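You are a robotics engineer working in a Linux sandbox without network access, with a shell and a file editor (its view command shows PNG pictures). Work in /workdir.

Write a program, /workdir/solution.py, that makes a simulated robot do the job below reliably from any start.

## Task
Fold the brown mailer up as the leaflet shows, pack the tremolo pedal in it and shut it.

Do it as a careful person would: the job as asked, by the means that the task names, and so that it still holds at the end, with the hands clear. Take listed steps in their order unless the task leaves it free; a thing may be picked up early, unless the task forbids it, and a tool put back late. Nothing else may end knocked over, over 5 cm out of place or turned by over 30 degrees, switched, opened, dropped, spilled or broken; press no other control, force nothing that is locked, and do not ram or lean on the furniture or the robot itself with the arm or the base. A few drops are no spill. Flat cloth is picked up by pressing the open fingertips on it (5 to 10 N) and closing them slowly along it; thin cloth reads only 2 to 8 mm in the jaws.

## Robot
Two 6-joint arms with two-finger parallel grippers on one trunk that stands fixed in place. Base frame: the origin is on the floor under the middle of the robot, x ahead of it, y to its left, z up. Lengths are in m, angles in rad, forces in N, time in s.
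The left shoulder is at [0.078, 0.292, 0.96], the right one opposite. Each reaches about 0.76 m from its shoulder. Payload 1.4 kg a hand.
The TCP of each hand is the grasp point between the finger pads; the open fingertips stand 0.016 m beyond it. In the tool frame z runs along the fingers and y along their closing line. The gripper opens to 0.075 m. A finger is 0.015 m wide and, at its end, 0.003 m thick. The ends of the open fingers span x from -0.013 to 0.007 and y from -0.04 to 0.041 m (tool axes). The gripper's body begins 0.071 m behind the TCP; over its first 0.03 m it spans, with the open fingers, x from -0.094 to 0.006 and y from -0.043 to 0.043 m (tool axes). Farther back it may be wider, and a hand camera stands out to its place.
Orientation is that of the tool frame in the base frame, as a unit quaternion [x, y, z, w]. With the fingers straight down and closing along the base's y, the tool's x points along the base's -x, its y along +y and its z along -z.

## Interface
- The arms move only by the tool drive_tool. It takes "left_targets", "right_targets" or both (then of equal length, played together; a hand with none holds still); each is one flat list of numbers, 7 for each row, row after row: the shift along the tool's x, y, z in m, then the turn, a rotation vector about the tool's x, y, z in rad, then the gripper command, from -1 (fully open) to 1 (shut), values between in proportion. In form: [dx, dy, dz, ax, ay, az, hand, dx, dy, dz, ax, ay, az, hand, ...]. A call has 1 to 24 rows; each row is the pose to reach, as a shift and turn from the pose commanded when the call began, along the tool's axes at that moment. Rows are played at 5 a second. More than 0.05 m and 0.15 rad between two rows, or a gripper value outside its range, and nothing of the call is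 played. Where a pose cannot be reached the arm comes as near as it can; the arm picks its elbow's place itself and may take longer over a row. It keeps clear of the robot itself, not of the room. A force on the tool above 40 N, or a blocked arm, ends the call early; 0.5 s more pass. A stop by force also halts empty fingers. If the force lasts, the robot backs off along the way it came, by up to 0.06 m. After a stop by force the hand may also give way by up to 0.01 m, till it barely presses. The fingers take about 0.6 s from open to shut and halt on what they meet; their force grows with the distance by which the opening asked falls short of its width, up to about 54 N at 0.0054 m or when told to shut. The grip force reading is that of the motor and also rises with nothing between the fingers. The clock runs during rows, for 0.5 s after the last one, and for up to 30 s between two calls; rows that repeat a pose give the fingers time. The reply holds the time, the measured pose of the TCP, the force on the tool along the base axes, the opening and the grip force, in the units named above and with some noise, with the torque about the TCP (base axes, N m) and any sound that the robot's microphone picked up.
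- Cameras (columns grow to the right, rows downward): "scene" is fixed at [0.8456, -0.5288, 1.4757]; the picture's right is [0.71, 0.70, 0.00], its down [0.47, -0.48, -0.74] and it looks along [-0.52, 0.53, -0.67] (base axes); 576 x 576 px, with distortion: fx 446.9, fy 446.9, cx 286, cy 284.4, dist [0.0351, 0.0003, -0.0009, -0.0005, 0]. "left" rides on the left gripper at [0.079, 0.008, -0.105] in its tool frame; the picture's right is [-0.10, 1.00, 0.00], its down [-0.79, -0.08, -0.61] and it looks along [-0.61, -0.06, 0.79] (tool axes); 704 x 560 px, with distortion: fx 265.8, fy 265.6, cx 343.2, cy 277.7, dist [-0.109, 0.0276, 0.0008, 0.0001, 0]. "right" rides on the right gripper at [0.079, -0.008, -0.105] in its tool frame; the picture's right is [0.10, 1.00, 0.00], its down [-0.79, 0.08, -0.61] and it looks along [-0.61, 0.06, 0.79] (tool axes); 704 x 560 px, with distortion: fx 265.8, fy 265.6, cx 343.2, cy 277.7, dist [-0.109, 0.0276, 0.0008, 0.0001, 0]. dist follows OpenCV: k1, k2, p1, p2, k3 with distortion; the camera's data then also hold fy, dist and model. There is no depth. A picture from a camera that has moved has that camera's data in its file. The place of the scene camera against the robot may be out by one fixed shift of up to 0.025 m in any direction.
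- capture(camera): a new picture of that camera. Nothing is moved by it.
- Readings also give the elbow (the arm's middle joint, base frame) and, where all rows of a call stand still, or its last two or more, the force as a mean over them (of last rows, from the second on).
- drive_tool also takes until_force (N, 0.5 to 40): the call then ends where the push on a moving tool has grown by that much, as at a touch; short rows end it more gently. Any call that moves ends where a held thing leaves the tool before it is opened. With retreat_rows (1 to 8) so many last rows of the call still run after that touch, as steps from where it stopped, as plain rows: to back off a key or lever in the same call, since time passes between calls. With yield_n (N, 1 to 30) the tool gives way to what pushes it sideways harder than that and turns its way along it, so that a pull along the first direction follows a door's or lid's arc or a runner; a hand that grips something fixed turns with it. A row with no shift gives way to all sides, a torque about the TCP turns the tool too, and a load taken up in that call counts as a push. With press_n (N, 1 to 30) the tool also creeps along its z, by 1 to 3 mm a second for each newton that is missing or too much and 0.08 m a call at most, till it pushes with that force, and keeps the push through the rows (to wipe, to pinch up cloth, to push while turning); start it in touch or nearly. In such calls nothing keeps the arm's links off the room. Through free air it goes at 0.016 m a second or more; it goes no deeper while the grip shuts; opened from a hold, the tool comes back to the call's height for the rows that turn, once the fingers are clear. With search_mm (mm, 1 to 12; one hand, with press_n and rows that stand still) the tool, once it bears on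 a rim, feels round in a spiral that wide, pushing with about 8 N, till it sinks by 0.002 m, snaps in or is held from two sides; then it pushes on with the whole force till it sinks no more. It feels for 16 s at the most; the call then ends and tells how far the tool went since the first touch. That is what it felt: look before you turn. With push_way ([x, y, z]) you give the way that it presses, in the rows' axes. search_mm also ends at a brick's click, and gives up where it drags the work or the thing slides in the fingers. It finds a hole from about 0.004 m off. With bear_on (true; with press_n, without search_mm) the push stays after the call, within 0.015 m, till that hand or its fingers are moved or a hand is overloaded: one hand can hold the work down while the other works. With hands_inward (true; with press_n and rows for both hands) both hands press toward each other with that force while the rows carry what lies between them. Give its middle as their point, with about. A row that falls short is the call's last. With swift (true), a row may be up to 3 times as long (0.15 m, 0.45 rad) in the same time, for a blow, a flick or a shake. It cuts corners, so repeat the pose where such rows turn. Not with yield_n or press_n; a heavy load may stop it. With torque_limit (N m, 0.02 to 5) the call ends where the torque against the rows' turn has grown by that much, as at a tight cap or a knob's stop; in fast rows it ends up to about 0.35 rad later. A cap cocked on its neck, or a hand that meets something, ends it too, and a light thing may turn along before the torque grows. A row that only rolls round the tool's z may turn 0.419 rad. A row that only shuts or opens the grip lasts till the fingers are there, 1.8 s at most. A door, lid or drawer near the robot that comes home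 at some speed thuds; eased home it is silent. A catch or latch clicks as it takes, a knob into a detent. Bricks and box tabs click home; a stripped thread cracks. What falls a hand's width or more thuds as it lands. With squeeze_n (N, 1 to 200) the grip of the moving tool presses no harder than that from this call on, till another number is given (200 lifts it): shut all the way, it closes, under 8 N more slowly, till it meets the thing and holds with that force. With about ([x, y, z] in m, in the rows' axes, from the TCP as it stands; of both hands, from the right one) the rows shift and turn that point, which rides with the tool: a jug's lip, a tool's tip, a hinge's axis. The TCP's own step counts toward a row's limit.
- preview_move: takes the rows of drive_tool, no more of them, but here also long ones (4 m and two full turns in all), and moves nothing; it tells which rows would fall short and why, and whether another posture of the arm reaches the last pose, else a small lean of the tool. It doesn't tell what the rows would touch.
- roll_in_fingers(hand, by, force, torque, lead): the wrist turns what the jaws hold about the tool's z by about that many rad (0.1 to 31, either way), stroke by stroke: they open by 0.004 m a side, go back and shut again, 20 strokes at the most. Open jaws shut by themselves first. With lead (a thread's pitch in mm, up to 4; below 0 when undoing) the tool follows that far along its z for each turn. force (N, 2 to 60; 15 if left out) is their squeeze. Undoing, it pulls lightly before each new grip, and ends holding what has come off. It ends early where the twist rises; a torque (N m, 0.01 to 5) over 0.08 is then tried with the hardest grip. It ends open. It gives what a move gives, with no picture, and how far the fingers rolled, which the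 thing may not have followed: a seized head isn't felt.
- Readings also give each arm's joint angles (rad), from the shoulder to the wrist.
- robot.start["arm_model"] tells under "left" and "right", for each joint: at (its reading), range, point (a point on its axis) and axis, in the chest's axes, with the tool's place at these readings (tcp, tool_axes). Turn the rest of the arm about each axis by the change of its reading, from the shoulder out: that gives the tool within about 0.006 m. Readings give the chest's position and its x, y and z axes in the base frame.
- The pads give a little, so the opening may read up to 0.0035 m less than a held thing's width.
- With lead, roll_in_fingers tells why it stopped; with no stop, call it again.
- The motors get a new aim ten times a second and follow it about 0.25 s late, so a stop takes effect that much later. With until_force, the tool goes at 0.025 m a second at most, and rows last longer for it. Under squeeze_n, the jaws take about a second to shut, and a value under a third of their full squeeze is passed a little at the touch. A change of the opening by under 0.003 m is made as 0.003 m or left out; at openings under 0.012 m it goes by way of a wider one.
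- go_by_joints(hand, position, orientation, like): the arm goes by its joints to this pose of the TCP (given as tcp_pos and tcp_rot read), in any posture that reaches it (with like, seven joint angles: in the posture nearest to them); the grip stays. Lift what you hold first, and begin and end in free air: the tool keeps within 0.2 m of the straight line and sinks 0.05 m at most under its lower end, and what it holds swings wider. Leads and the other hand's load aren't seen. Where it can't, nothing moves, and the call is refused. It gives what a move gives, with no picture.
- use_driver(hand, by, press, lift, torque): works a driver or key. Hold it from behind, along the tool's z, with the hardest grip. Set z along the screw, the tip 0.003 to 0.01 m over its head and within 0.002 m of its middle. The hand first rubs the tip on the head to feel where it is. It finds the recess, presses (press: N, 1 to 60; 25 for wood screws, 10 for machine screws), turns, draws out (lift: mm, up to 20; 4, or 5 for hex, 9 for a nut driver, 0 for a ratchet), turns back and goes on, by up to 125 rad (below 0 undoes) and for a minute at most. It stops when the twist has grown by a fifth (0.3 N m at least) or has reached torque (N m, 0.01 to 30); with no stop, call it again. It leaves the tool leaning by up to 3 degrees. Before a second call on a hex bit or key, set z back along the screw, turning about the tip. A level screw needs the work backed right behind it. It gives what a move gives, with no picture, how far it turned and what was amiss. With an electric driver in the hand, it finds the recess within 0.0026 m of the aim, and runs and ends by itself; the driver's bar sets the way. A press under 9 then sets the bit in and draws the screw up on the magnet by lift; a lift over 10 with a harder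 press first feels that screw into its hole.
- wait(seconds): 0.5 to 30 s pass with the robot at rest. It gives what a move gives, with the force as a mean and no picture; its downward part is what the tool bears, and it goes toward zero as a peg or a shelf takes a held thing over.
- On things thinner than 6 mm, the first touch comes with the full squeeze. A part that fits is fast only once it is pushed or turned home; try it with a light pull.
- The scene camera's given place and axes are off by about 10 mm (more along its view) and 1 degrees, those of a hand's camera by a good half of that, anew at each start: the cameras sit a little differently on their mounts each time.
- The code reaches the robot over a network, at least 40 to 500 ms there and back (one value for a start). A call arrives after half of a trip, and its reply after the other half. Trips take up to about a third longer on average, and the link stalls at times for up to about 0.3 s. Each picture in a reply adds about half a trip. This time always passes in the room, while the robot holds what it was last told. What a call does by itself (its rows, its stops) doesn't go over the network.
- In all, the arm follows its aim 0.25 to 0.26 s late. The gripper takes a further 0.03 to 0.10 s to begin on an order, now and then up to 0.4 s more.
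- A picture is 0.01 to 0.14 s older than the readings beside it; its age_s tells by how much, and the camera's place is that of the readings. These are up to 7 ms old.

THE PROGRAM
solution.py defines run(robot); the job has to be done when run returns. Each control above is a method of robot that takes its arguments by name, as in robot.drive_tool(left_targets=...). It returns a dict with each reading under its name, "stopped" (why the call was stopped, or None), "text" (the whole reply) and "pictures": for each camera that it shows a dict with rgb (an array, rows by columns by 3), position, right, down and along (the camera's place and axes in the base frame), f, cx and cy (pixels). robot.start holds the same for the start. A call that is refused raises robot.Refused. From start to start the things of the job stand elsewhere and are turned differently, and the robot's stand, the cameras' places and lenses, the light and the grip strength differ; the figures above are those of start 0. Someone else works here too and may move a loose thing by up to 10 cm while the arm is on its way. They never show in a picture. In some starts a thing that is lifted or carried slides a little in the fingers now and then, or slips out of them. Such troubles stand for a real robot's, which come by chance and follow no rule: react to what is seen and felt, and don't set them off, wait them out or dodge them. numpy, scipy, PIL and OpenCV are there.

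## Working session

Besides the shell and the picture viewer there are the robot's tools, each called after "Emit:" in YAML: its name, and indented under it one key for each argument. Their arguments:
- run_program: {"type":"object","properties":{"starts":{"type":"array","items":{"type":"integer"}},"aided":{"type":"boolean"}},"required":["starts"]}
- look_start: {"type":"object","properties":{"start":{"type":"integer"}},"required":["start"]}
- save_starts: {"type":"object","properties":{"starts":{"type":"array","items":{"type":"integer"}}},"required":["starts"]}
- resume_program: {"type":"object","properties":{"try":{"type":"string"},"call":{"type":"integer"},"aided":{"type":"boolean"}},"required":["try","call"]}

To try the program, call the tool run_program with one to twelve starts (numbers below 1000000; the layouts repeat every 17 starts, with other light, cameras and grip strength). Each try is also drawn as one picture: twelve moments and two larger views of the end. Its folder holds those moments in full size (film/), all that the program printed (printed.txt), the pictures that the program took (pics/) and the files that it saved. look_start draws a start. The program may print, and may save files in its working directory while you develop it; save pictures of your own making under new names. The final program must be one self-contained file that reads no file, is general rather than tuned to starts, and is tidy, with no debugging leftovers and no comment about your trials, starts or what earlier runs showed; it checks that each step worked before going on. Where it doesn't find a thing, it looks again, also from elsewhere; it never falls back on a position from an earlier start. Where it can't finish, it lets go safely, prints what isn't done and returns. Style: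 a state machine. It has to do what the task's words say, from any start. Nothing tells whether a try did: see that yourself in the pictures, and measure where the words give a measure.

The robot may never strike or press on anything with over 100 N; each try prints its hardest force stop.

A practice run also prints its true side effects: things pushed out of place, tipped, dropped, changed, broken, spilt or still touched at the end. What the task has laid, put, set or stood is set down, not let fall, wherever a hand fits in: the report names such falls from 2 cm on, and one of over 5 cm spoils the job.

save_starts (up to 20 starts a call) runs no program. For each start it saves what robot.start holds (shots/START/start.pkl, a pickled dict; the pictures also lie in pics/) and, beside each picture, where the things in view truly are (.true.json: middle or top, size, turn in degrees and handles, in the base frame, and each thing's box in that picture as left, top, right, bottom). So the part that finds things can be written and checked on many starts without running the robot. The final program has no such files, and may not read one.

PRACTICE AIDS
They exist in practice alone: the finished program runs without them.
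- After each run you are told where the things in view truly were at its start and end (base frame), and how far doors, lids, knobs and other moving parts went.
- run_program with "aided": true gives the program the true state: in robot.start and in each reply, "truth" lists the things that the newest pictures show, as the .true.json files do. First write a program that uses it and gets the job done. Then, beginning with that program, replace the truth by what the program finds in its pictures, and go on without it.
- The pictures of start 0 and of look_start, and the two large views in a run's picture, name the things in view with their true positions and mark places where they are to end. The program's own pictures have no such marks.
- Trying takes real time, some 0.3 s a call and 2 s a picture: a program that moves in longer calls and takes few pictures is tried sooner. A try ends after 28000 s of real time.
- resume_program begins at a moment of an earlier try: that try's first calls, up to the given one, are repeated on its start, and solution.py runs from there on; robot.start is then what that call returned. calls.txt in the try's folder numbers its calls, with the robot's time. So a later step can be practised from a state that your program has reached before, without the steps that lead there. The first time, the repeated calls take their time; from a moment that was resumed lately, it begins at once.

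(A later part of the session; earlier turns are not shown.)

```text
truly, parts that move: brown mailer left back ear turns from 90 (shut) to 0 (open) degrees: 0 at the start, -37.1 to 168.4 on the way, 89.4 at the end; brown mailer back wall turns from 90 (shut) to 0 (open) degrees: -0 at the start, -0 to 149.1 on the way, 91.3 at the end; brown mailer left outer wall turns from 90 (shut) to 0 (open) degrees: -0 at the start, -0.1 to 90.5 on the way, 89.6 at the end; brown mailer left lid wing turns from 90 (shut) to 0 (open) degrees: 0 at the start, -7.9 to 137.1 on the way, 90 at the end; brown mailer left wall top turns from 90 (shut) to 0 (open) degrees: -0 at the start, -0.3 to 98.3 on the way, 81.9 at the end; brown mailer lid turns from 90 (shut) to 0 (open) degrees: -0 at the start, -8 to 91.5 on the way, 91.1 at the end; brown mailer left inner wall turns from 90 (shut) to 0 (open) degrees: -0 at the start, -0 to 111.7 on the way, 97.3 at the end; brown mailer left front ear turns from 90 (shut) to 0 (open) degrees: -0 at the start, -28.7 to 163.2 on the way, 89.4 at the end

start 62: the program ran to its end; ended at 797 s after 345 calls; force stops 0; side effects: none; picture: runs/087_start62/film.png
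truly, at the start (base frame, m): brown mailer middle [0.332, 0.119, 0.741], turned -58.0 degrees; tremolo pedal middle [0.581, -0.078, 0.756], turned -48.0 degrees; brown mailer inside top [0.335, 0.121, 0.743], turned -58.0 degrees; brown mailer left back ear middle [0.342, 0.243, 0.741], turned to 0.0 degrees (shut 90.0, open 0.0); brown mailer left lid wing middle [0.409, 0.276, 0.741], turned to 0.0 degrees (shut 90.0, open 0.0); brown mailer left outer wall middle [0.273, 0.214, 0.741], turned to -0.0 degrees (shut 90.0, open 0.0); brown mailer left wall top middle [0.255, 0.242, 0.741], turned to -0.0 degrees (shut 90.0, open 0.0); brown mailer left inner wall middle [0.239, 0.268, 0.741], turned to -0.0 degrees (shut 90.0, open 0.0); brown mailer lid middle [0.459, 0.198, 0.741], turned to -0.0 degrees (shut 90.0, open 0.0); brown mailer back wall middle [0.396, 0.159, 0.741], turned to -0.0 degrees (shut 90.0, open 0.0); brown mailer tuck flap middle [0.518, 0.235, 0.741], turned to -0.0 degrees (shut 90.0, open 0.0); brown mailer left front ear middle [0.216, 0.164, 0.741], turned to -0.0 degrees (shut 90.0, open 0.0); mailer leaflet middle [0.527, 0.499, 0.873], turned -38.0 degrees; brown mailer right lid wing middle [0.508, 0.119, 0.741], turned to 0.0 degrees (shut 90.0, open 0.0); brown mailer front wall middle [0.268, 0.079, 0.741], turned to 0.0 degrees (shut 90.0, open 0.0); brown mailer right back ear middle [0.448, 0.073, 0.741], turned to 0.0 degrees (shut 90.0, open 0.0)
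truly, at the end (base frame, m): brown mailer middle [0.436, 0.02, 0.741], turned -93.0 degrees; brown mailer left wall top middle [0.44, 0.1, 0.8], turned to 82.2 degrees (shut 90.0, open 0.0); brown mailer right wall top middle [0.432, -0.06, 0.8], turned to 80.8 degrees (shut 90.0, open 0.0); brown mailer left outer wall middle [0.44, 0.103, 0.771], turned to 89.6 degrees (shut 90.0, open 0.0); brown mailer right outer wall middle [0.432, -0.064, 0.771], turned to 89.6 degrees (shut 90.0, open 0.0); brown mailer left inner wall middle [0.44, 0.096, 0.772], turned to 97.0 degrees (shut 90.0, open 0.0); brown mailer right inner wall middle [0.432, -0.057, 0.772], turned to 98.4 degrees (shut 90.0, open 0.0); brown mailer right lid wing middle [0.434, -0.052, 0.777], turned to 90.4 degrees (shut 90.0, open 0.0); brown mailer lid middle [0.436, 0.02, 0.798], turned to 91.2 degrees (shut 90.0, open 0.0); brown mailer back wall middle [0.482, 0.018, 0.771], turned to 91.2 degrees (shut 90.0, open 0.0); brown mailer tuck flap middle [0.392, 0.022, 0.77], turned to 88.4 degrees (shut 90.0, open 0.0); brown mailer front wall middle [0.389, 0.022, 0.77], turned to 89.2 degrees (shut 90.0, open 0.0); mailer leaflet middle [0.527, 0.499, 0.873], turned -38.0 degrees; green mini plug middle [0.726, -0.027, 0.754], turned -45.0 degrees; green mini plug middle [0.751, -0.052, 0.754], turned -45.0 degrees; yellow mini plug middle [0.775, -0.076, 0.754], turned -45.0 degrees
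truly, parts that move: brown mailer left back ear turns from 90 (shut) to 0 (open) degrees: 0 at the start, -38.1 to 167.8 on the way, 89.4 at the end; brown mailer left lid wing turns from 90 (shut) to 0 (open) degrees: 0 at the start, -9.7 to 138 on the way, 90.5 at the end; brown mailer left outer wall turns from 90 (shut) to 0 (open) degrees: -0 at the start, -0.1 to 90.5 on the way, 89.6 at the end; brown mailer left wall top turns from 90 (shut) to 0 (open) degrees: -0 at the start, -0.4 to 97.9 on the way, 82.2 at the end; brown mailer left inner wall turns from 90 (shut) to 0 (open) degrees: -0 at the start, -0 to 100 on the way, 97 at the end; brown mailer lid turns from 90 (shut) to 0 (open) degrees: -0 at the start, -7.8 to 91.5 on the way, 91.2 at the end; brown mailer back wall turns from 90 (shut) to 0 (open) degrees: -0 at the start, -0 to 149.3 on the way, 91.2 at the end; brown mailer tuck flap turns from 90 (shut) to 0 (open) degrees: -0 at the start, -0.7 to 134.5 on the way, 88.4 at the end
```

```bash
cd /workdir; ls; ls dev dev/src; wc -l dev/src/*.py; ls runs | tail -20; cat dev/sum.sh
```

```text
dev
pics
runs
shots
solution.py
start0
tmp
dev:
__pycache__
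body.py
body2.py
clear.py
exp.py
fing.py
fit0.py
fit1.py
fit2.py
fk.sh
geo.py
harness.py
head.py
lib0.py
log.txt
model.py
mont.py
poses.py
scan.py
src
src_old1
src_old2
src_old3
src_old4
sum.sh
texts.txt
top.py
top2.py
util.py
v.sh
w.sh

dev/src:
a_base.py
b_sight.py
b_teyes.py
c_handling.py
d_folding.py
e_job.py
  405 dev/src/a_base.py
  226 dev/src/b_sight.py
  181 dev/src/b_teyes.py
  122 dev/src/c_handling.py
  345 dev/src/d_folding.py
  241 dev/src/e_job.py
 1520 total
082_start47
082_start48
082_start49
082_start50
083_start41
084_start41
085_start41
086_start41
087_start44
087_start51
087_start52
087_start53
087_start54
087_start55
087_start56
087_start57
087_start58
087_start59
087_start60
087_start62
#!/bin/bash
# sum.sh RUN [pattern]: summary lines of all starts of a run
for d in /workdir/runs/$1_start*; do echo "#### $(basename $d)"; grep -E "${2:-HITCH|recover|GAVE|DONE|Error|!!}" $d/log.txt | cut -c1-${W:-200}; done
```

```bash
cd /workdir; cat dev/src/e_job.py
```

```text
# ---------------------------------------------------------------- the state machine

class Job(Folding):
    """One method for each state. It does its step, checks the outcome, and raises Hitch if that is wrong."""

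    def survey(self):
        self.calibrate(VIEWS[0:1] + VIEWS[3:6:2] + VIEWS[8:])

    def full_survey(self):
        self.calibrate(VIEWS)

    def clear_pedal(self):
        picture = self.find_pedal()
        if in_the_way(self.pedal):
            self.take_pedal()
            self.park_pedal(picture)
            self.find_pedal()
            require(not in_the_way(self.pedal), "the pedal still lies in the way")

    def place_blank(self):
        self.look()
        for slides in range(11):
            if near(self.box, FLAT_PLACE, 6 + slides, 2 + 0.3 * slides):
                return
            self.slide_blank()
            self.rest()
            self.look()
        raise Hitch("the blank would not slide into place")

    def measure(self):
        self.calibrate(VIEWS)
        require(near(self.box, FLAT_PLACE, 20, 6), "the blank is not in its place")

    def open_way(self):
        wing = "wing", self.side
        if self.mailer[wing] < 15 and self.mailer["back"] < 15:
            require(near(self.box, FLAT_PLACE, 20, 6), "the blank is not in its place")
            self.expected = {wing: 27}
            self.lift_wing()
            self.look()
            require(self.mailer[wing] > 15, "the wing did not come up")

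    def back_wall(self):
        for _ in range(3):
            if self.mailer["back"] < 68:
                self.expected = {"back": 88, ("back ear", LEFT): -15, ("back ear", RIGHT): -15}
                self.raise_back()
                self.look()
        self.move(hold=[Way(force=[0, 0, 0]), Way([-30, 110, 60])])
        self.rest()
        self.look()
        require(self.mailer["back"] >= 62, "the back wall did not stay up")

    def start_front_wall(self):
        if self.mailer["front"] < 38:
            self.expected = {"front": 54, "back": min(self.mailer["back"], 74)}
            self.lift_front()
            self.rest()
            self.look()
            require(self.mailer["front"] >= 38, "the front wall did not come up")

    def front_wall(self):
        if self.mailer["front"] < 74:
            self.expected = {"front": 85, ("front ear", LEFT): -12, ("front ear", RIGHT): -12}
            self.raise_front()
            self.take_view((-30, -160, 110), tilt(40, 0, 90))
            self.look()
            require(self.mailer["front"] >= 74, "the front wall did not stay up")

    def ears(self):
        self.hold_front()
        if self.mailer["wing", self.side] > 12:
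            self.expected = {("wing", self.side): -4}
            self.flatten_wing()
            self.look()
        ears = dict.fromkeys((("front ear", self.side), ("back ear", self.side)), 91)
        self.expected = {**ears, "back": self.mailer["back"] - 8 * (not self.locked)}
        self.fold_ear(-1)
        self.fold_ear(1)
        self.set_ears()
        self.look()
        require(min(self.mailer[ear] for ear in ears) > 10, "an ear still sticks out")
        self.mailer.update(ears)

    def side_up(self):
        outer, top, inner = ((key, self.side) for key in ("outer", "top", "inner"))
        if self.mailer[outer] + self.mailer[top] < 30:
            self.hold_front(22)
            self.expected = {outer: 35, top: 36, inner: 18}
            self.raise_side()
            self.look()
            require(self.mailer[outer] + self.mailer[top] >= 30, "the side did not come up")

    def side_locked(self):
        outer, top, inner = ((key, self.side) for key in ("outer", "top", "inner"))
        self.hold_front()
        stands = self.mailer[outer] > 80 and self.mailer[top] + self.mailer[inner] > 160
        if self.mailer["back"] < 84 and not stands:
            self.expected = {"back": 88}
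            self.square_back()
            self.look()
        self.expected, self.clicked = {outer: 90, top: 85, inner: 95}, False
        if stands:
            self.move([Way([-20, -150, 110], tilt(0, -32), 30), Way([-20, -80, 85]), Way([-3, -80, 30])], step=15)
        else:
            self.roll_side()
        self.seat_side()
        require(self.clicked or stands, "the side did not click home")
        locked = {**self.expected, "front": 90, "back": 89, ("front ear", self.side): 90, ("back ear", self.side): 90}
        self.mailer.update(locked)
        self.locked.update(locked)
        self.expected = {}

    def change_hands(self):
        self.look()
        self.hold_front()
        self.release_front()
        self.move([Way([-20, -170, 115], tilt(38, 0, 90))], [Way([-30, 165, 110])], settle=1)
        self.look()

    def free_box(self):
        self.release_front()
        self.rest()
        self.look()

    def pack_pedal(self):
        if not self.pedal_in_box():
            picture = self.find_pedal()
            if not self.take_pedal():
                self.park_pedal(picture)
                require(self.take_pedal(), "the pedal cannot be taken in a way that suits the box")
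            self.lower_pedal()
            require(self.pedal_in_box(), "the pedal is not in the box")
        self.packed = True
        self.look()

    def wing(self):
        self.hold_front()
        self.expected = {("wing", self.side): 90}
        followed = self.fold_wing()
        self.look()
        require(followed and self.mailer["wing", self.side] > 70, "the wing did not stay in")

    def tuck(self):
        if self.mailer["tuck"] < 25:
            self.hold_front()
            self.expected = {"tuck": 40}
            self.bend_tuck()
            self.mailer["tuck"] = 40

    def lid(self):
        if self.lid_down(62):
            self.expected = {"lid": 90, "tuck": 90}
            self.press_lid()
        else:
            require(self.mailer["lid"] < 25, "the lid stands half open")
            self.hold_front()
            self.expected = {"lid": 90, "tuck": 90}
            self.fold_tuck()
            self.close_lid()
        self.rest()
        self.take_view((-10, -155, 80), tilt(52))
        self.call("wait", seconds=4)
        self.look()
        require(self.lid_down(84), "the lid did not stay shut")
        self.rest()

    def lid_down(self, angle):
        """Whether the lid is down that far, with its tuck flap inside the front wall."""
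        return self.mailer["lid"] > angle and self.mailer["lid"] + self.mailer["tuck"] > 157

    def withdraw(self):
        """Set down what is held, and draw both hands out of the mailer."""
        held, self.taken_from = self.taken_from, None
        if held and self.arms[RIGHT].opening > 38:
            self.side = RIGHT
            self.put_pedal(*held)
        self.box = self.station()
        for self.side in sorted((LEFT, RIGHT), key=lambda side: self.arms[side].row.force[2], reverse=True):
            T = self.to_box(self.work.row.goal)
            u, v, z = T[:3, 3] - np.clip(90 - T[2, 3], 0, 60) * T[:3, 2]
            self.move([Way(force=[0, 0, 0])], squeeze_n=200)
            self.move([Way(width=max(self.work.row.width, 22 * (self.work.opening > 1))), Way(), Way([u, v, z]),
                       Way([np.clip(u, -60, 100), min(v, -175), max(z, 115)])], step=15)
        self.rest()

    def recover(self):
        """Get the hands clear and see how the mailer stands; tells whether that worked."""
        for _ in range(3):
            with suppress(Hitch, self.robot.Refused):
                self.withdraw()
                if self.calibrated:
                    self.look_around()
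                return True
        return False


# Each state: the side that works in it, its method, the state that follows it, and the one after a hitch.
STATES = {
    "survey": (RIGHT, "survey", "clear pedal", "full survey"),
    "full survey": (RIGHT, "full_survey", "clear pedal", "full survey"),
    "clear pedal": (RIGHT, "clear_pedal", "place blank", "clear pedal"),
    "place blank": (RIGHT, "place_blank", "measure", "place blank"),
    "measure": (RIGHT, "measure", "open way", "place blank"),
    "open way": (LEFT, "open_way", "back wall", "place blank"),
    "back wall": (LEFT, "back_wall", "start front wall", "open way"),
    "start front wall": (RIGHT, "start_front_wall", "front wall", "start front wall"),
    "front wall": (RIGHT, "front_wall", "right ears", "start front wall"),
    "right ears": (RIGHT, "ears", "right side up", "right ears"),
    "right side up": (RIGHT, "side_up", "right side locked", "right side up"),
    "right side locked": (RIGHT, "side_locked", "change hands", "right side up"),
    "change hands": (RIGHT, "change_hands", "left ears", "change hands"),
    "left ears": (LEFT, "ears", "left side up", "left ears"),
    "left side up": (LEFT, "side_up", "left side locked", "left side up"),
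    "left side locked": (LEFT, "side_locked", "free box", "left side up"),
    "free box": (LEFT, "free_box", "pack pedal", "free box"),
    "pack pedal": (RIGHT, "pack_pedal", "left wing", "pack pedal"),
    "left wing": (LEFT, "wing", "free box again", "left wing"),
    "free box again": (LEFT, "free_box", "right wing", "free box again"),
    "right wing": (RIGHT, "wing", "tuck", "right wing"),
    "tuck": (RIGHT, "tuck", "lid", "tuck"),
    "lid": (RIGHT, "lid", None, "lid"),
}
TRIES = 4


def run(robot):
    job, state, hitches = Job(robot), "survey", Counter()
    while state:
        job.side, method, following, again = STATES[state]
        try:
            getattr(job, method)()
            state = following
        except (Hitch, robot.Refused) as hitch:
            print(f"{state}: {hitch}")
            hitches[state] += 1
            if not job.recover() or hitches[state] == TRIES:
                print("Not done:", ", ".join(list(STATES)[list(STATES).index(state):]))
                return
            state = again
    print("The mailer is folded, packed and shut.")
```

```bash
cd /workdir; cat dev/src/d_folding.py
```

```text
# ---------------------------------------------------------------- folding

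FOLD_PLACE = {RIGHT: flat_pose(400, 78, 8), LEFT: flat_pose(420, 20, 0)}    # where each side is best reached


def on_wall(end, angle, v, radius=45.0, off=3.0):
    """A point beside the outer face of the front (end -1) or the back (end 1) wall."""
    a = np.radians(angle)
    return np.array([end * (WALL_U + radius * np.cos(a) + off * np.sin(a)), v,
                     CARD / 2 + radius * np.sin(a) - off * np.cos(a)])


def square_to_wall(end, angle, push, along=0.0):
    """A force that folds that wall, with a part toward its crease."""
    a = np.radians(angle)
    return [-end * (push * np.sin(a) + along * np.cos(a)), 0, push * np.cos(a) - along * np.sin(a)]


def straddle(lid, lean, tuck, push, along, depth=28.0):
    """One fingertip on the lid, at that depth from the tuck's crease; the other holds the tuck at its angle."""
    a, off = np.radians([lid, lid - lean])
    out, normal = np.array([-np.sin(a), 0, np.cos(a)]), np.array([np.cos(a), 0, np.sin(a)])
    width = 44 if tuck is None else depth * (np.sin(off) + np.cos(off) * np.tan(np.radians(180 - tuck) - off)) + 3
    return Way([WALL_U, -22, HEIGHT + CARD / 2] + (LID_END - WALL_END - depth) * out + 2 * normal,
               ry(-lean) @ tilt(30 - lean / 5, 0, 90), width, -push * normal - along * out, finger=-1)


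def require(condition, complaint):
    if not condition:
        raise Hitch(complaint)


class Folding(Handling):
    """The strokes that fold the card. One hand works, the other holds the mailer down."""

    def __init__(self, robot):
        super().__init__(robot)
        self.packed = False

    def press(self, u, v, R, force):
        self.move(hold=[Way([u, v, 0] + min(80, self.where(self.hold)[2]) * slant(R), R, 0), Way([u, v, CARD + 3]),
                        Way(force=[0, 0, -force])], step=15)

    def let_go(self, height=80):
        T = self.to_box(self.hold.row.goal)
        self.move(hold=[Way(force=[0, 0, 0]), Way(T[:3, 3] + height * slant(T[:3, :3]))])

    def hold_front(self, force=15):
        """Pinch the front wall, which sets it upright; by it, slide the box to its place and press it down."""
        if not self.hold.row.force.any():
            lean, z, width = (45, 42, 26) if self.packed else (41, 35, 44)
            R, p = tilt(-lean, 0, -90), np.array([-WALL_U, 34, z])
            self.move(hold=[Way(p + (110 - z) * slant(R), R, width)])
            self.move(hold=[Way(p)], step=12)
            self.move(hold=[Way(width=0), Way(), Way(), Way(force=[0, 0, -force])])
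            require(1 < self.hold.opening < 6, "the front wall is not between the fingers")
            self.mailer["front"] = 90
            self.look()
        place = FOLD_PLACE[LEFT if self.locked else RIGHT]
        if not near(self.box, place, 22, 7):
            self.drag_box(place)
            self.look()
        if abs(self.hold.row.force[2] + force) > 1:
            self.move(hold=[Way(force=[0, 0, -force])])

    def release_front(self):
        if self.hold.row.force.any():
            self.move(hold=[Way(force=[0, 0, 0]), Way(width=22), Way()])
            self.let_go(60)

    def drag_box(self, target):
        """Slide the box by its pinched front wall, with the other hand beside it."""
        held, beside = (self.to_box(arm.row.goal) for arm in (self.hold, self.work))
        self.move(hold=[Way(force=[0, 0, -2])])
        self.box = target
        self.mailer.update(pose_state(target))
        self.move([Way(beside[:3, 3])], [Way(held[:3, 3], held[:3, :3])], step=10, turn=3, settle=1)

    def get_under(self, place, direction=0):
        """Lift a flat flap by friction on its edge, and roll the fingertip's other corner under it."""
        frame = rz(direction)

        def corner(inward, z, R=None, force=None):
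            return Way(np.r_[place, 0] + frame @ [0, inward, z], R if R is None else frame @ R, 40,
                       force and frame @ force, finger=-1, x=-6)

        self.move([corner(-11, 30, tilt(8, 2, turn=8)), corner(-11, 7)])
        self.move([corner(-11, -5)], step=4, settle=1)
        table = self.where(self.work, -1, -6)[2] + 0.6
        z = table + 8
        self.move([corner(0, table, force=[0, 2, -6]), *[corner(0, table, force=[0, 5.5, -6])] * 2,
                   corner(0, table, force=[0, 5.5, 0]), corner(0.5, z, force=[0, 5.5, 1]),
                   corner(1, z, tilt(10, -26, turn=8)), corner(1, z, tilt(28, -26), [0, 4.5, 1]),
                   corner(1, z, tilt(48, -25, turn=-3), [0, 3.5, 1])], step=4, turn=6)
        return table

    def lift_wing(self):
        """Bend a wing up a little, which lets the fingers in under the lid."""
        def under(angle, force):
            a = np.radians(angle)
            return Way([142, -WING_V - 30 * np.cos(a), 2 + 30 * np.sin(a)], force=force, finger=-1)

        self.press(85, 10, tilt(-15, -15), 20)
        table = self.get_under([137.5, -116.6], -32)
        self.move([Way([141, -104, table + 8], tilt(52, -22, turn=-15), force=[0, 2, 0], finger=-1),
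                   under(35, [0, 2, 2]), under(58, [0, 2, 1]), Way(), Way(), under(25, [0, 0, 0]),
                   Way([138, -135, 14], finger=-1), Way([120, -160, 60])], step=6)
        self.let_go()

    def raise_back(self):
        """Fold lid and back wall over together, far enough that they spring back to upright. The holder stays."""
        def under(angle, push=2.8, R=None, v=-56, radius=84, along=0):
            return Way(on_wall(1, angle, v, radius, 5), R, None, square_to_wall(1, angle, push, along))

        back = self.mailer["back"]
        if back > 30:
            self.move([Way([90, -160, 70], tilt(50, -8, turn=-38), 0), under(back - 18, 0, v=-135),
                       under(back - 14, 0, tilt(56, 0, turn=-22), -72), under(back, 1, tilt(56, 8, turn=-8))], step=15)
            self.let_go(20)
        self.press(-10, 42, tilt(-52, 0, 184, 39), 16)
        if back <= 30:
            self.move([Way([122, -140, 25], tilt(54, -8, turn=-42), 0)])
            self.move([Way([126, -128, 7]), Way([134, -100, 6]), Way([133, -84, 6], tilt(56, -8, turn=-30), force=[0, 0, 1.5]),
                       under(12, 2.5, tilt(62, -5, turn=-18), -78), under(24, 2.8, tilt(70, 0, turn=-12), -70),
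                       under(36, 2.8, tilt(68, 4, turn=-8), -60), under(48, R=tilt(60, 8, turn=-5))], step=8)
        self.move([under(max(back, 60), R=tilt(54, 12)), under(75), under(90), under(105, R=tilt(54, 5)),
                   under(120, 3.4, tilt(54, -5), radius=72), under(136, 3.8, tilt(54, -12), radius=68, along=2.5)], step=10)
        self.move(hold=[Way([-14, 46, 7], force=[0, 0, 1]), Way([-36, 84, 8]), Way([-36, 84, 3], force=[0, 0, -12])],
                  step=15)
        self.move([under(144, 8, radius=68, along=3), under(153, 12, radius=68, along=4)], step=8)
        self.call("wait", seconds=8)
        self.move([under(135, 2, radius=70), under(115, 1, tilt(54, 5)), under(90, 0, tilt(54, 15)), under(74, 0),
                   Way([85, -150, 100], tilt(45, 0, turn=-20)), Way([10, -190, 130], tilt(12))])

    def lift_front(self):
        """Tip the blank back by its lid, pinch the front wall as it rises, and fold it up against the table."""
        back = self.mailer["back"]

        def on_lid(angle):
            return Way(on_wall(1, angle, 15, 180, -4))

        def pinch(angle, shift=0, width=None, force=None, radius=42):
            return Way(on_wall(-1, angle, -42, radius, 0) + [shift, 0, 0], ry(max(angle - 90, -39)) @ tilt(40, 0, 90),
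                       width, force)

        self.move(work=[Way([-60, -150, 110], tilt(30, 0, 90)), pinch(50, -9, 36, radius=85)],
                  hold=[Way([-10, 110, 180], tilt(-20, -15, -90), 0), on_lid(back + 12)])
        self.move(hold=[on_lid(min(back - 21, 55))], step=8, settle=1)
        self.move([pinch(45, -9), pinch(45, -9, 12), Way()], step=8)
        self.move(hold=[on_lid(back + 12), Way([-10, 130, 180])], step=12)
        self.move([pinch(45, -9, 0), Way(), Way(), pinch(48, -9, force=[0, 0, -7])], step=8)
        require(1 < self.work.opening < 9, "the front wall was missed")
        self.move([pinch(angle) for angle in (60, 75, 90, 103)], step=8)
        self.move([pinch(85), pinch(62, force=[0, 0, -1])], step=8)
        self.box = FOLD_PLACE[RIGHT] @ pose([-12, 0, 0])
        self.mailer.update(pose_state(FOLD_PLACE[RIGHT]))
        self.move([pinch(60), pinch(58, force=[0, 0, 0]), pinch(58, width=36), pinch(58, radius=85),
                   Way([-70, -120, 100])], step=8, turn=3)

    def raise_front(self):
        """Fold the front wall over, far enough that it springs back to upright."""
        def under(angle, push=4.8, R=None, along=0):
            return Way(on_wall(-1, angle, -37, 49, 4), R, None, square_to_wall(-1, angle, push, along))

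        self.move(hold=[Way([0, 70, 100], tilt(-19, -18, -90))])
        self.press(32, 42, tilt(-19, -18, -90), 18)
        self.move([Way([-102, -75, 90], tilt(50, 0, 130, -56), 0)])
        self.move([Way([-102, -45, 65]), under(30, 0)], [Way(R=tilt(-19, -4, -90))], step=10)
        self.move([under(45, 0, tilt(54, 0, 140, -58)), under(60, 3), under(75, R=tilt(60, 0, 145, -54)), under(90),
                   under(105, R=tilt(60, 0, 155, -44)), under(120), under(128, along=2)], step=7)
        self.move(hold=[Way(force=[0, 0, -12])])
        self.move([under(144, 6, tilt(60, 0, 160, -38), along=3), under(150, 8, along=4)], step=4)
        self.call("wait", seconds=8)
        self.move([under(135, 2), under(115, 1), under(90, 0), under(72, 0), Way([-85, -60, 80])])
        self.move(hold=[Way(R=tilt(-15, -17, -90))])
        self.let_go()

    def flatten_wing(self):
        """Push the wing that served to lift the lid back out of the hand's way."""
        self.move([Way([-5, -150, 110], tilt(55, 0, 0, -14), 0)])
        self.move([Way([-5, -106, 110]), Way([40, -108, 110]), Way([66, -100, 110]), Way(), Way(),
                   Way([30, -112, 110]), Way([0, -160, 100])], step=12)

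    def fold_ear(self, end):
        def round_crease(angle, R=None, radius=30, z=18):
            a = np.radians(angle)
            return Way([end * (WALL_U + 1 - radius * np.sin(a)), -EAR_V - radius * np.cos(a), z], R)

        behind = end * (WALL_U + 28 + 36 / np.tan(np.radians(self.mailer["back" if end > 0 else "front"])))
        if end > 0:
            first, last = tilt(55, -6, 0, -8), tilt(58, -8, 0, -18)
            self.move([Way([0, -160, 70], first, 0), Way([behind - 8, -140, 30])])
        else:
            first, last = tilt(38, -22, 90), tilt(38, -4, 90)
            self.move([Way([0, -150, 80], first, 0), Way([behind, -140, 60])])
        self.move([Way([behind, -108, 20]), round_crease(-25), round_crease(5), round_crease(30), round_crease(50, first, 32),
                   round_crease(75, last, 33), round_crease(100, radius=33)], step=8, settle=1)
        self.move([round_crease(70), round_crease(40, None, 50, 30), Way([0, -150, 60])])

    def set_ears(self):
        """Spread both ears nearly flat against their walls, so that they spring back to a right angle."""
        self.move([Way([0, -140, 40], tilt(38, 0, 90), 44)])
        self.move([Way([0, -118, 14]), Way([0, -90, 14]), Way([0, -75, 14], width=50), Way([0, -64, 13], width=60),
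                   Way([0, -59, 12], width=68), Way([0, -57, 12], width=75)], step=8, settle=12)
        self.move([Way([0, -62, 14], width=50), Way([0, -85, 14], width=40), Way([0, -120, 20]), Way([0, -170, 90])], step=10)

    def raise_side(self):
        """Pinch the inner wall and break all three creases of the side by it."""
        def on_inner(outer, inner, back=-28, **rest):
            a, b = np.radians([outer, inner])
            reach = OUTER_V + HEIGHT * np.cos(a) + 38 * np.cos(b)
            return Way([-12, -reach, CARD / 2 + HEIGHT * np.sin(a) + 38 * np.sin(b)], tilt(min(60, 90 - inner), back), **rest)

        table = self.get_under([-12, -SIDE_END])
        self.move([Way([-12, 16 - SIDE_END, table + 9], force=[0, 1, 0], finger=-1, x=-6)], step=4)
        self.move([on_inner(3, 25, -25, force=[0, 0, 0], finger=-1), Way(width=0, finger=-1), Way(), Way(), Way()], step=8)
        require(1 < self.work.opening < 6, "the side was missed")
        self.move([on_inner(2, 30, -25, force=[0, 7, 0]), on_inner(2, 45), on_inner(2, 65), on_inner(2, 78)], step=8)
        self.move([on_inner(0, inner, force=[0, -4, -4.5]) for inner in (82, 100, 112)], step=8)
        self.move([on_inner(outer, inner, force=[0, 0, 0]) for outer, inner in ((15, 108), (35, 105), (60, 105))], step=8)
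        self.move([on_inner(33, 90), Way(width=30), Way([-12, -140, 115]), Way([-12, -185, 110], tilt(20, -28))])

    def square_back(self):
        """Push the lid forward, so that the back wall stands upright for the side to lock."""
        behind = WALL_U + 20 + 152 / np.tan(np.radians(self.mailer["back"] - 5))
        self.move([Way([20, -180, 150], tilt(55, 0, 0, -14), 0), Way([behind, -135, 155]), Way([behind, -52, 152])])
        self.move([Way([90, -52, 160]), Way([42, -52, 165]), Way(), Way()], step=10)
        self.move([Way([75, -54, 168]), Way([75, -135, 170]), Way([0, -215, 110], tilt(45, -20))], step=15)

    def roll_side(self):
        """Roll the side over the ears."""
        def inner(v, z, lean, width):
            return Way([-3, v, z], tilt(lean, -32), width, finger=1)

        self.move([Way([-3, -185, 40], tilt(55, -32), 0), Way([-3, -150, 14]), Way([-3, -125, 15]), Way([-3, -100, 28]),
                   Way([-3, -85, 32], force=[0, 2, 0]), Way(), Way([-3, -150, 35], force=[0, 0, 0])], step=12)
        self.move([inner(-150, 78, 62, 58), inner(-110, 78, 62, 58), inner(-88, 78, 62, 58), inner(-66, 74, 56, 52),
                   inner(-52, 67, 44, 49), inner(-44, 58, 33, 49), inner(-41, 45, 15, 46), inner(-44, 30, 3, 41),
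                   inner(-51, 20, 0, 34)], step=9)
        self.move([inner(-60, 14, 0, 25), inner(-68, 14, 0, 17)], step=8)

    def seat_side(self):
        """With the fingers astride the rolled side, squeeze it together, then stroke it down lightly till its tab clicks."""
        astride = Way([-3, -80.3, 20])
        self.move([Way(width=17), astride, Way(width=0), Way(), Way()])
        for squeeze in (7, 12, 7, 16):
            self.move([Way(width=14, force=[0, 0, 0]), astride])
            self.move([Way(width=0), *[Way()] * 6], squeeze_n=squeeze)
            for z, push in ((15, 8), (11, 14), (8, 20)):
                done = self.clicked
                self.move([Way([-3, -80.3, z], force=[0, 0, -push])], step=3, settle=1)
                if done or self.work.felt[2] > 26:
                    break
            self.move([Way(force=[0, 0, -2])])
            if self.clicked:
                break
        self.move([Way(width=26, force=[0, 0, 0]), Way([-20, -80, 75]), Way([-20, -170, 110], tilt(0, -32))], squeeze_n=200)

    def lower_pedal(self):
        """Carry the held pedal over the side wall and set it on the box's floor."""
        self.box, R = state_pose(self.mailer), tilt(self.taken_from[1], 0, 90)
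        self.carry([Way([-5, -190, 40], R)], step=18)
        self.carry([Way([-5, -150, 103]), Way([-4, 0, 103])], step=18)
        self.carry([Way([-3, 0, 60]), Way([-3, 0, 20], force=[0, 0, -1])], step=8, settle=1)
        self.taken_from, self.pedal = None, pose_state(self.box)
        self.move([Way(width=51, force=[0, 0, 0]), Way(), Way(), Way(np.array([-3, 0, 20]) + 80 * slant(R))], step=10)

    def fold_wing(self):
        """Push a wing round from behind, so far that it springs back to a right angle. The lid gives a little."""
        def behind(angle, R=None, push=3.5, radius=40, give=0):
            a = np.radians(angle)
            normal = np.array([np.cos(a), -np.sin(a), 0])
            return Way([WALL_U - give - radius * np.sin(a), -WING_V - radius * np.cos(a), 109] + 4 * normal,
                       R, None, -push * normal)

        self.move([Way([20, -175, 125], tilt(62, 0, 90, -5), 0), Way([68, -150, 115]), behind(-30, push=0, radius=38)])
        self.move([behind(0, push=0, radius=38), behind(30, radius=38, give=5), behind(60, give=4),
                   behind(90, tilt(64, 0, 100, -20)), behind(120), behind(135, tilt(66, 0, 115, -34), radius=38)], step=8)
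        followed = self.work.follows()
        self.move([behind(160, radius=36), behind(190, push=4, radius=36), *[Way()] * 4, behind(140, push=0),
                   behind(105, push=0), behind(75, push=0), Way([-15, -135, 120], tilt(45, 0, 70, -15)),
                   Way([-22, -110, 118], tilt(10))], step=12)
        return followed

    def bend_tuck(self):
        """Pinch the tuck flap and start its crease."""
        def pinch(angle, width=None, radius=28, v=-40, back=0):
            a = np.radians(angle)
            return Way([WALL_U + back - radius * np.sin(a), v, LID_END - WALL_U + CARD / 2 + radius * np.cos(a)],
                       ry(-angle) @ tilt(42, 0, 90), width)

        self.move([Way([30, -120, 225], tilt(42, 0, 90), 40), pinch(0, radius=70, v=-75), pinch(0)], step=15)
        self.move([pinch(0, 0), Way(), Way()])
        require(1 < self.work.opening < 6, "the tuck flap was missed")
        self.move([pinch(25), pinch(50, back=5), pinch(72, back=18)], step=8)
        require(self.work.opening > 1, "the tuck flap slipped out")
        self.move([pinch(45), pinch(45, 30), pinch(42, radius=72, v=-60)], step=10)

    def fold_tuck(self):
        """Fold the tuck flap down, and keep it so with the fingers astride the lid's edge."""
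        corner = np.array([WALL_U, -22, LID_END - WALL_U + CARD / 2])

        def on_edge(angle, push):
            a = np.radians(angle)
            return Way(corner + [18 - 52 * np.sin(a), 0, 1 + 52 * np.cos(a)], ry(-70) @ tilt(36, 0, 90), 20,
                       [0, 0, -push], finger=1)

        def on_face(angle, lean, width):
            a = np.radians(angle)
            out, normal = np.array([-np.sin(a), 0, np.cos(a)]), np.array([np.cos(a), 0, np.sin(a)])
            return Way(corner + 38 * out + 3 * normal, ry(-lean) @ tilt(30, 0, 90), width, -5 * normal, finger=1)

        self.move([Way(corner + [-25, -15, 65], ry(-60) @ tilt(36, 0, 90), 20, finger=1), on_edge(25, 0), on_edge(40, 0)], step=15)
        self.move([on_edge(55, 2), on_edge(70, 4), on_edge(85, 4.5), on_face(100, 55, 30), on_face(112, 30, 45),
                   on_face(120, 5, 46), straddle(0, 0, 126, 0, 5)], step=8)

    def brace_front(self):
        """Set the closed fingers against the outside of the front wall, so that the box cannot slide forward."""
        self.release_front()
        self.move(hold=[Way([-60, 45, 82], tilt(-52, 0, -50, 35), 0), Way([-62, 25, 70], tilt(-60, 0, -15, 68)),
                        Way([-62, 15, 48])])
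        self.move(hold=[Way([-56, 14, 39]), Way([-49, 14, 38], force=[1.5, 0, 0])], step=8)

    def close_lid(self):
        """Swing the lid down with the tuck held in, and press it home."""
        self.brace_front()
        try:
            for ways in ([straddle(3, 0, 126, 1, 3), straddle(20, 12, 125, 3, 3), straddle(40, 22, 122, 3.5, 3)],
                         [straddle(56, 32, 117, 3.5, 2), straddle(66, 26, 110, 4, 1)],
                         [straddle(73, 0, None, 4, 0), straddle(82, -8, None, 4, 0), straddle(90, -8, None, 8, 0)]):
                self.move(ways, step=8)
                require(self.work.follows(), "the lid does not follow")
            self.move([straddle(90, -8, None, 14, 0)], step=8, settle=15)
            self.move([Way(force=[0, 0, 0])])
        finally:
            T = self.to_box(self.work.row.goal)
            self.move([Way(width=60, force=[0, 0, 0]), Way(T[:3, 3] - 70 * T[:3, 2])], step=15)
            self.move(hold=[Way([-62, 20, 50], force=[0, 0, 0]), Way([-62, 110, 95], tilt(-45, 0, -10, 45))])

    def press_lid(self):
        """Press a nearly shut lid down at its front edge, and keep it so while its crease sets."""
        self.move([Way([-32, -120, 115], tilt(20, 0, 90), 0), Way([-32, 0, 115])])
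        self.move([Way([-32, 0, HEIGHT + CARD], force=[0, 0, -2]), Way(force=[0, 0, -12])], step=8)
        self.call("wait", seconds=15)
        self.move([Way(force=[0, 0, 0]), Way([-32, -20, 115])], step=15)
```

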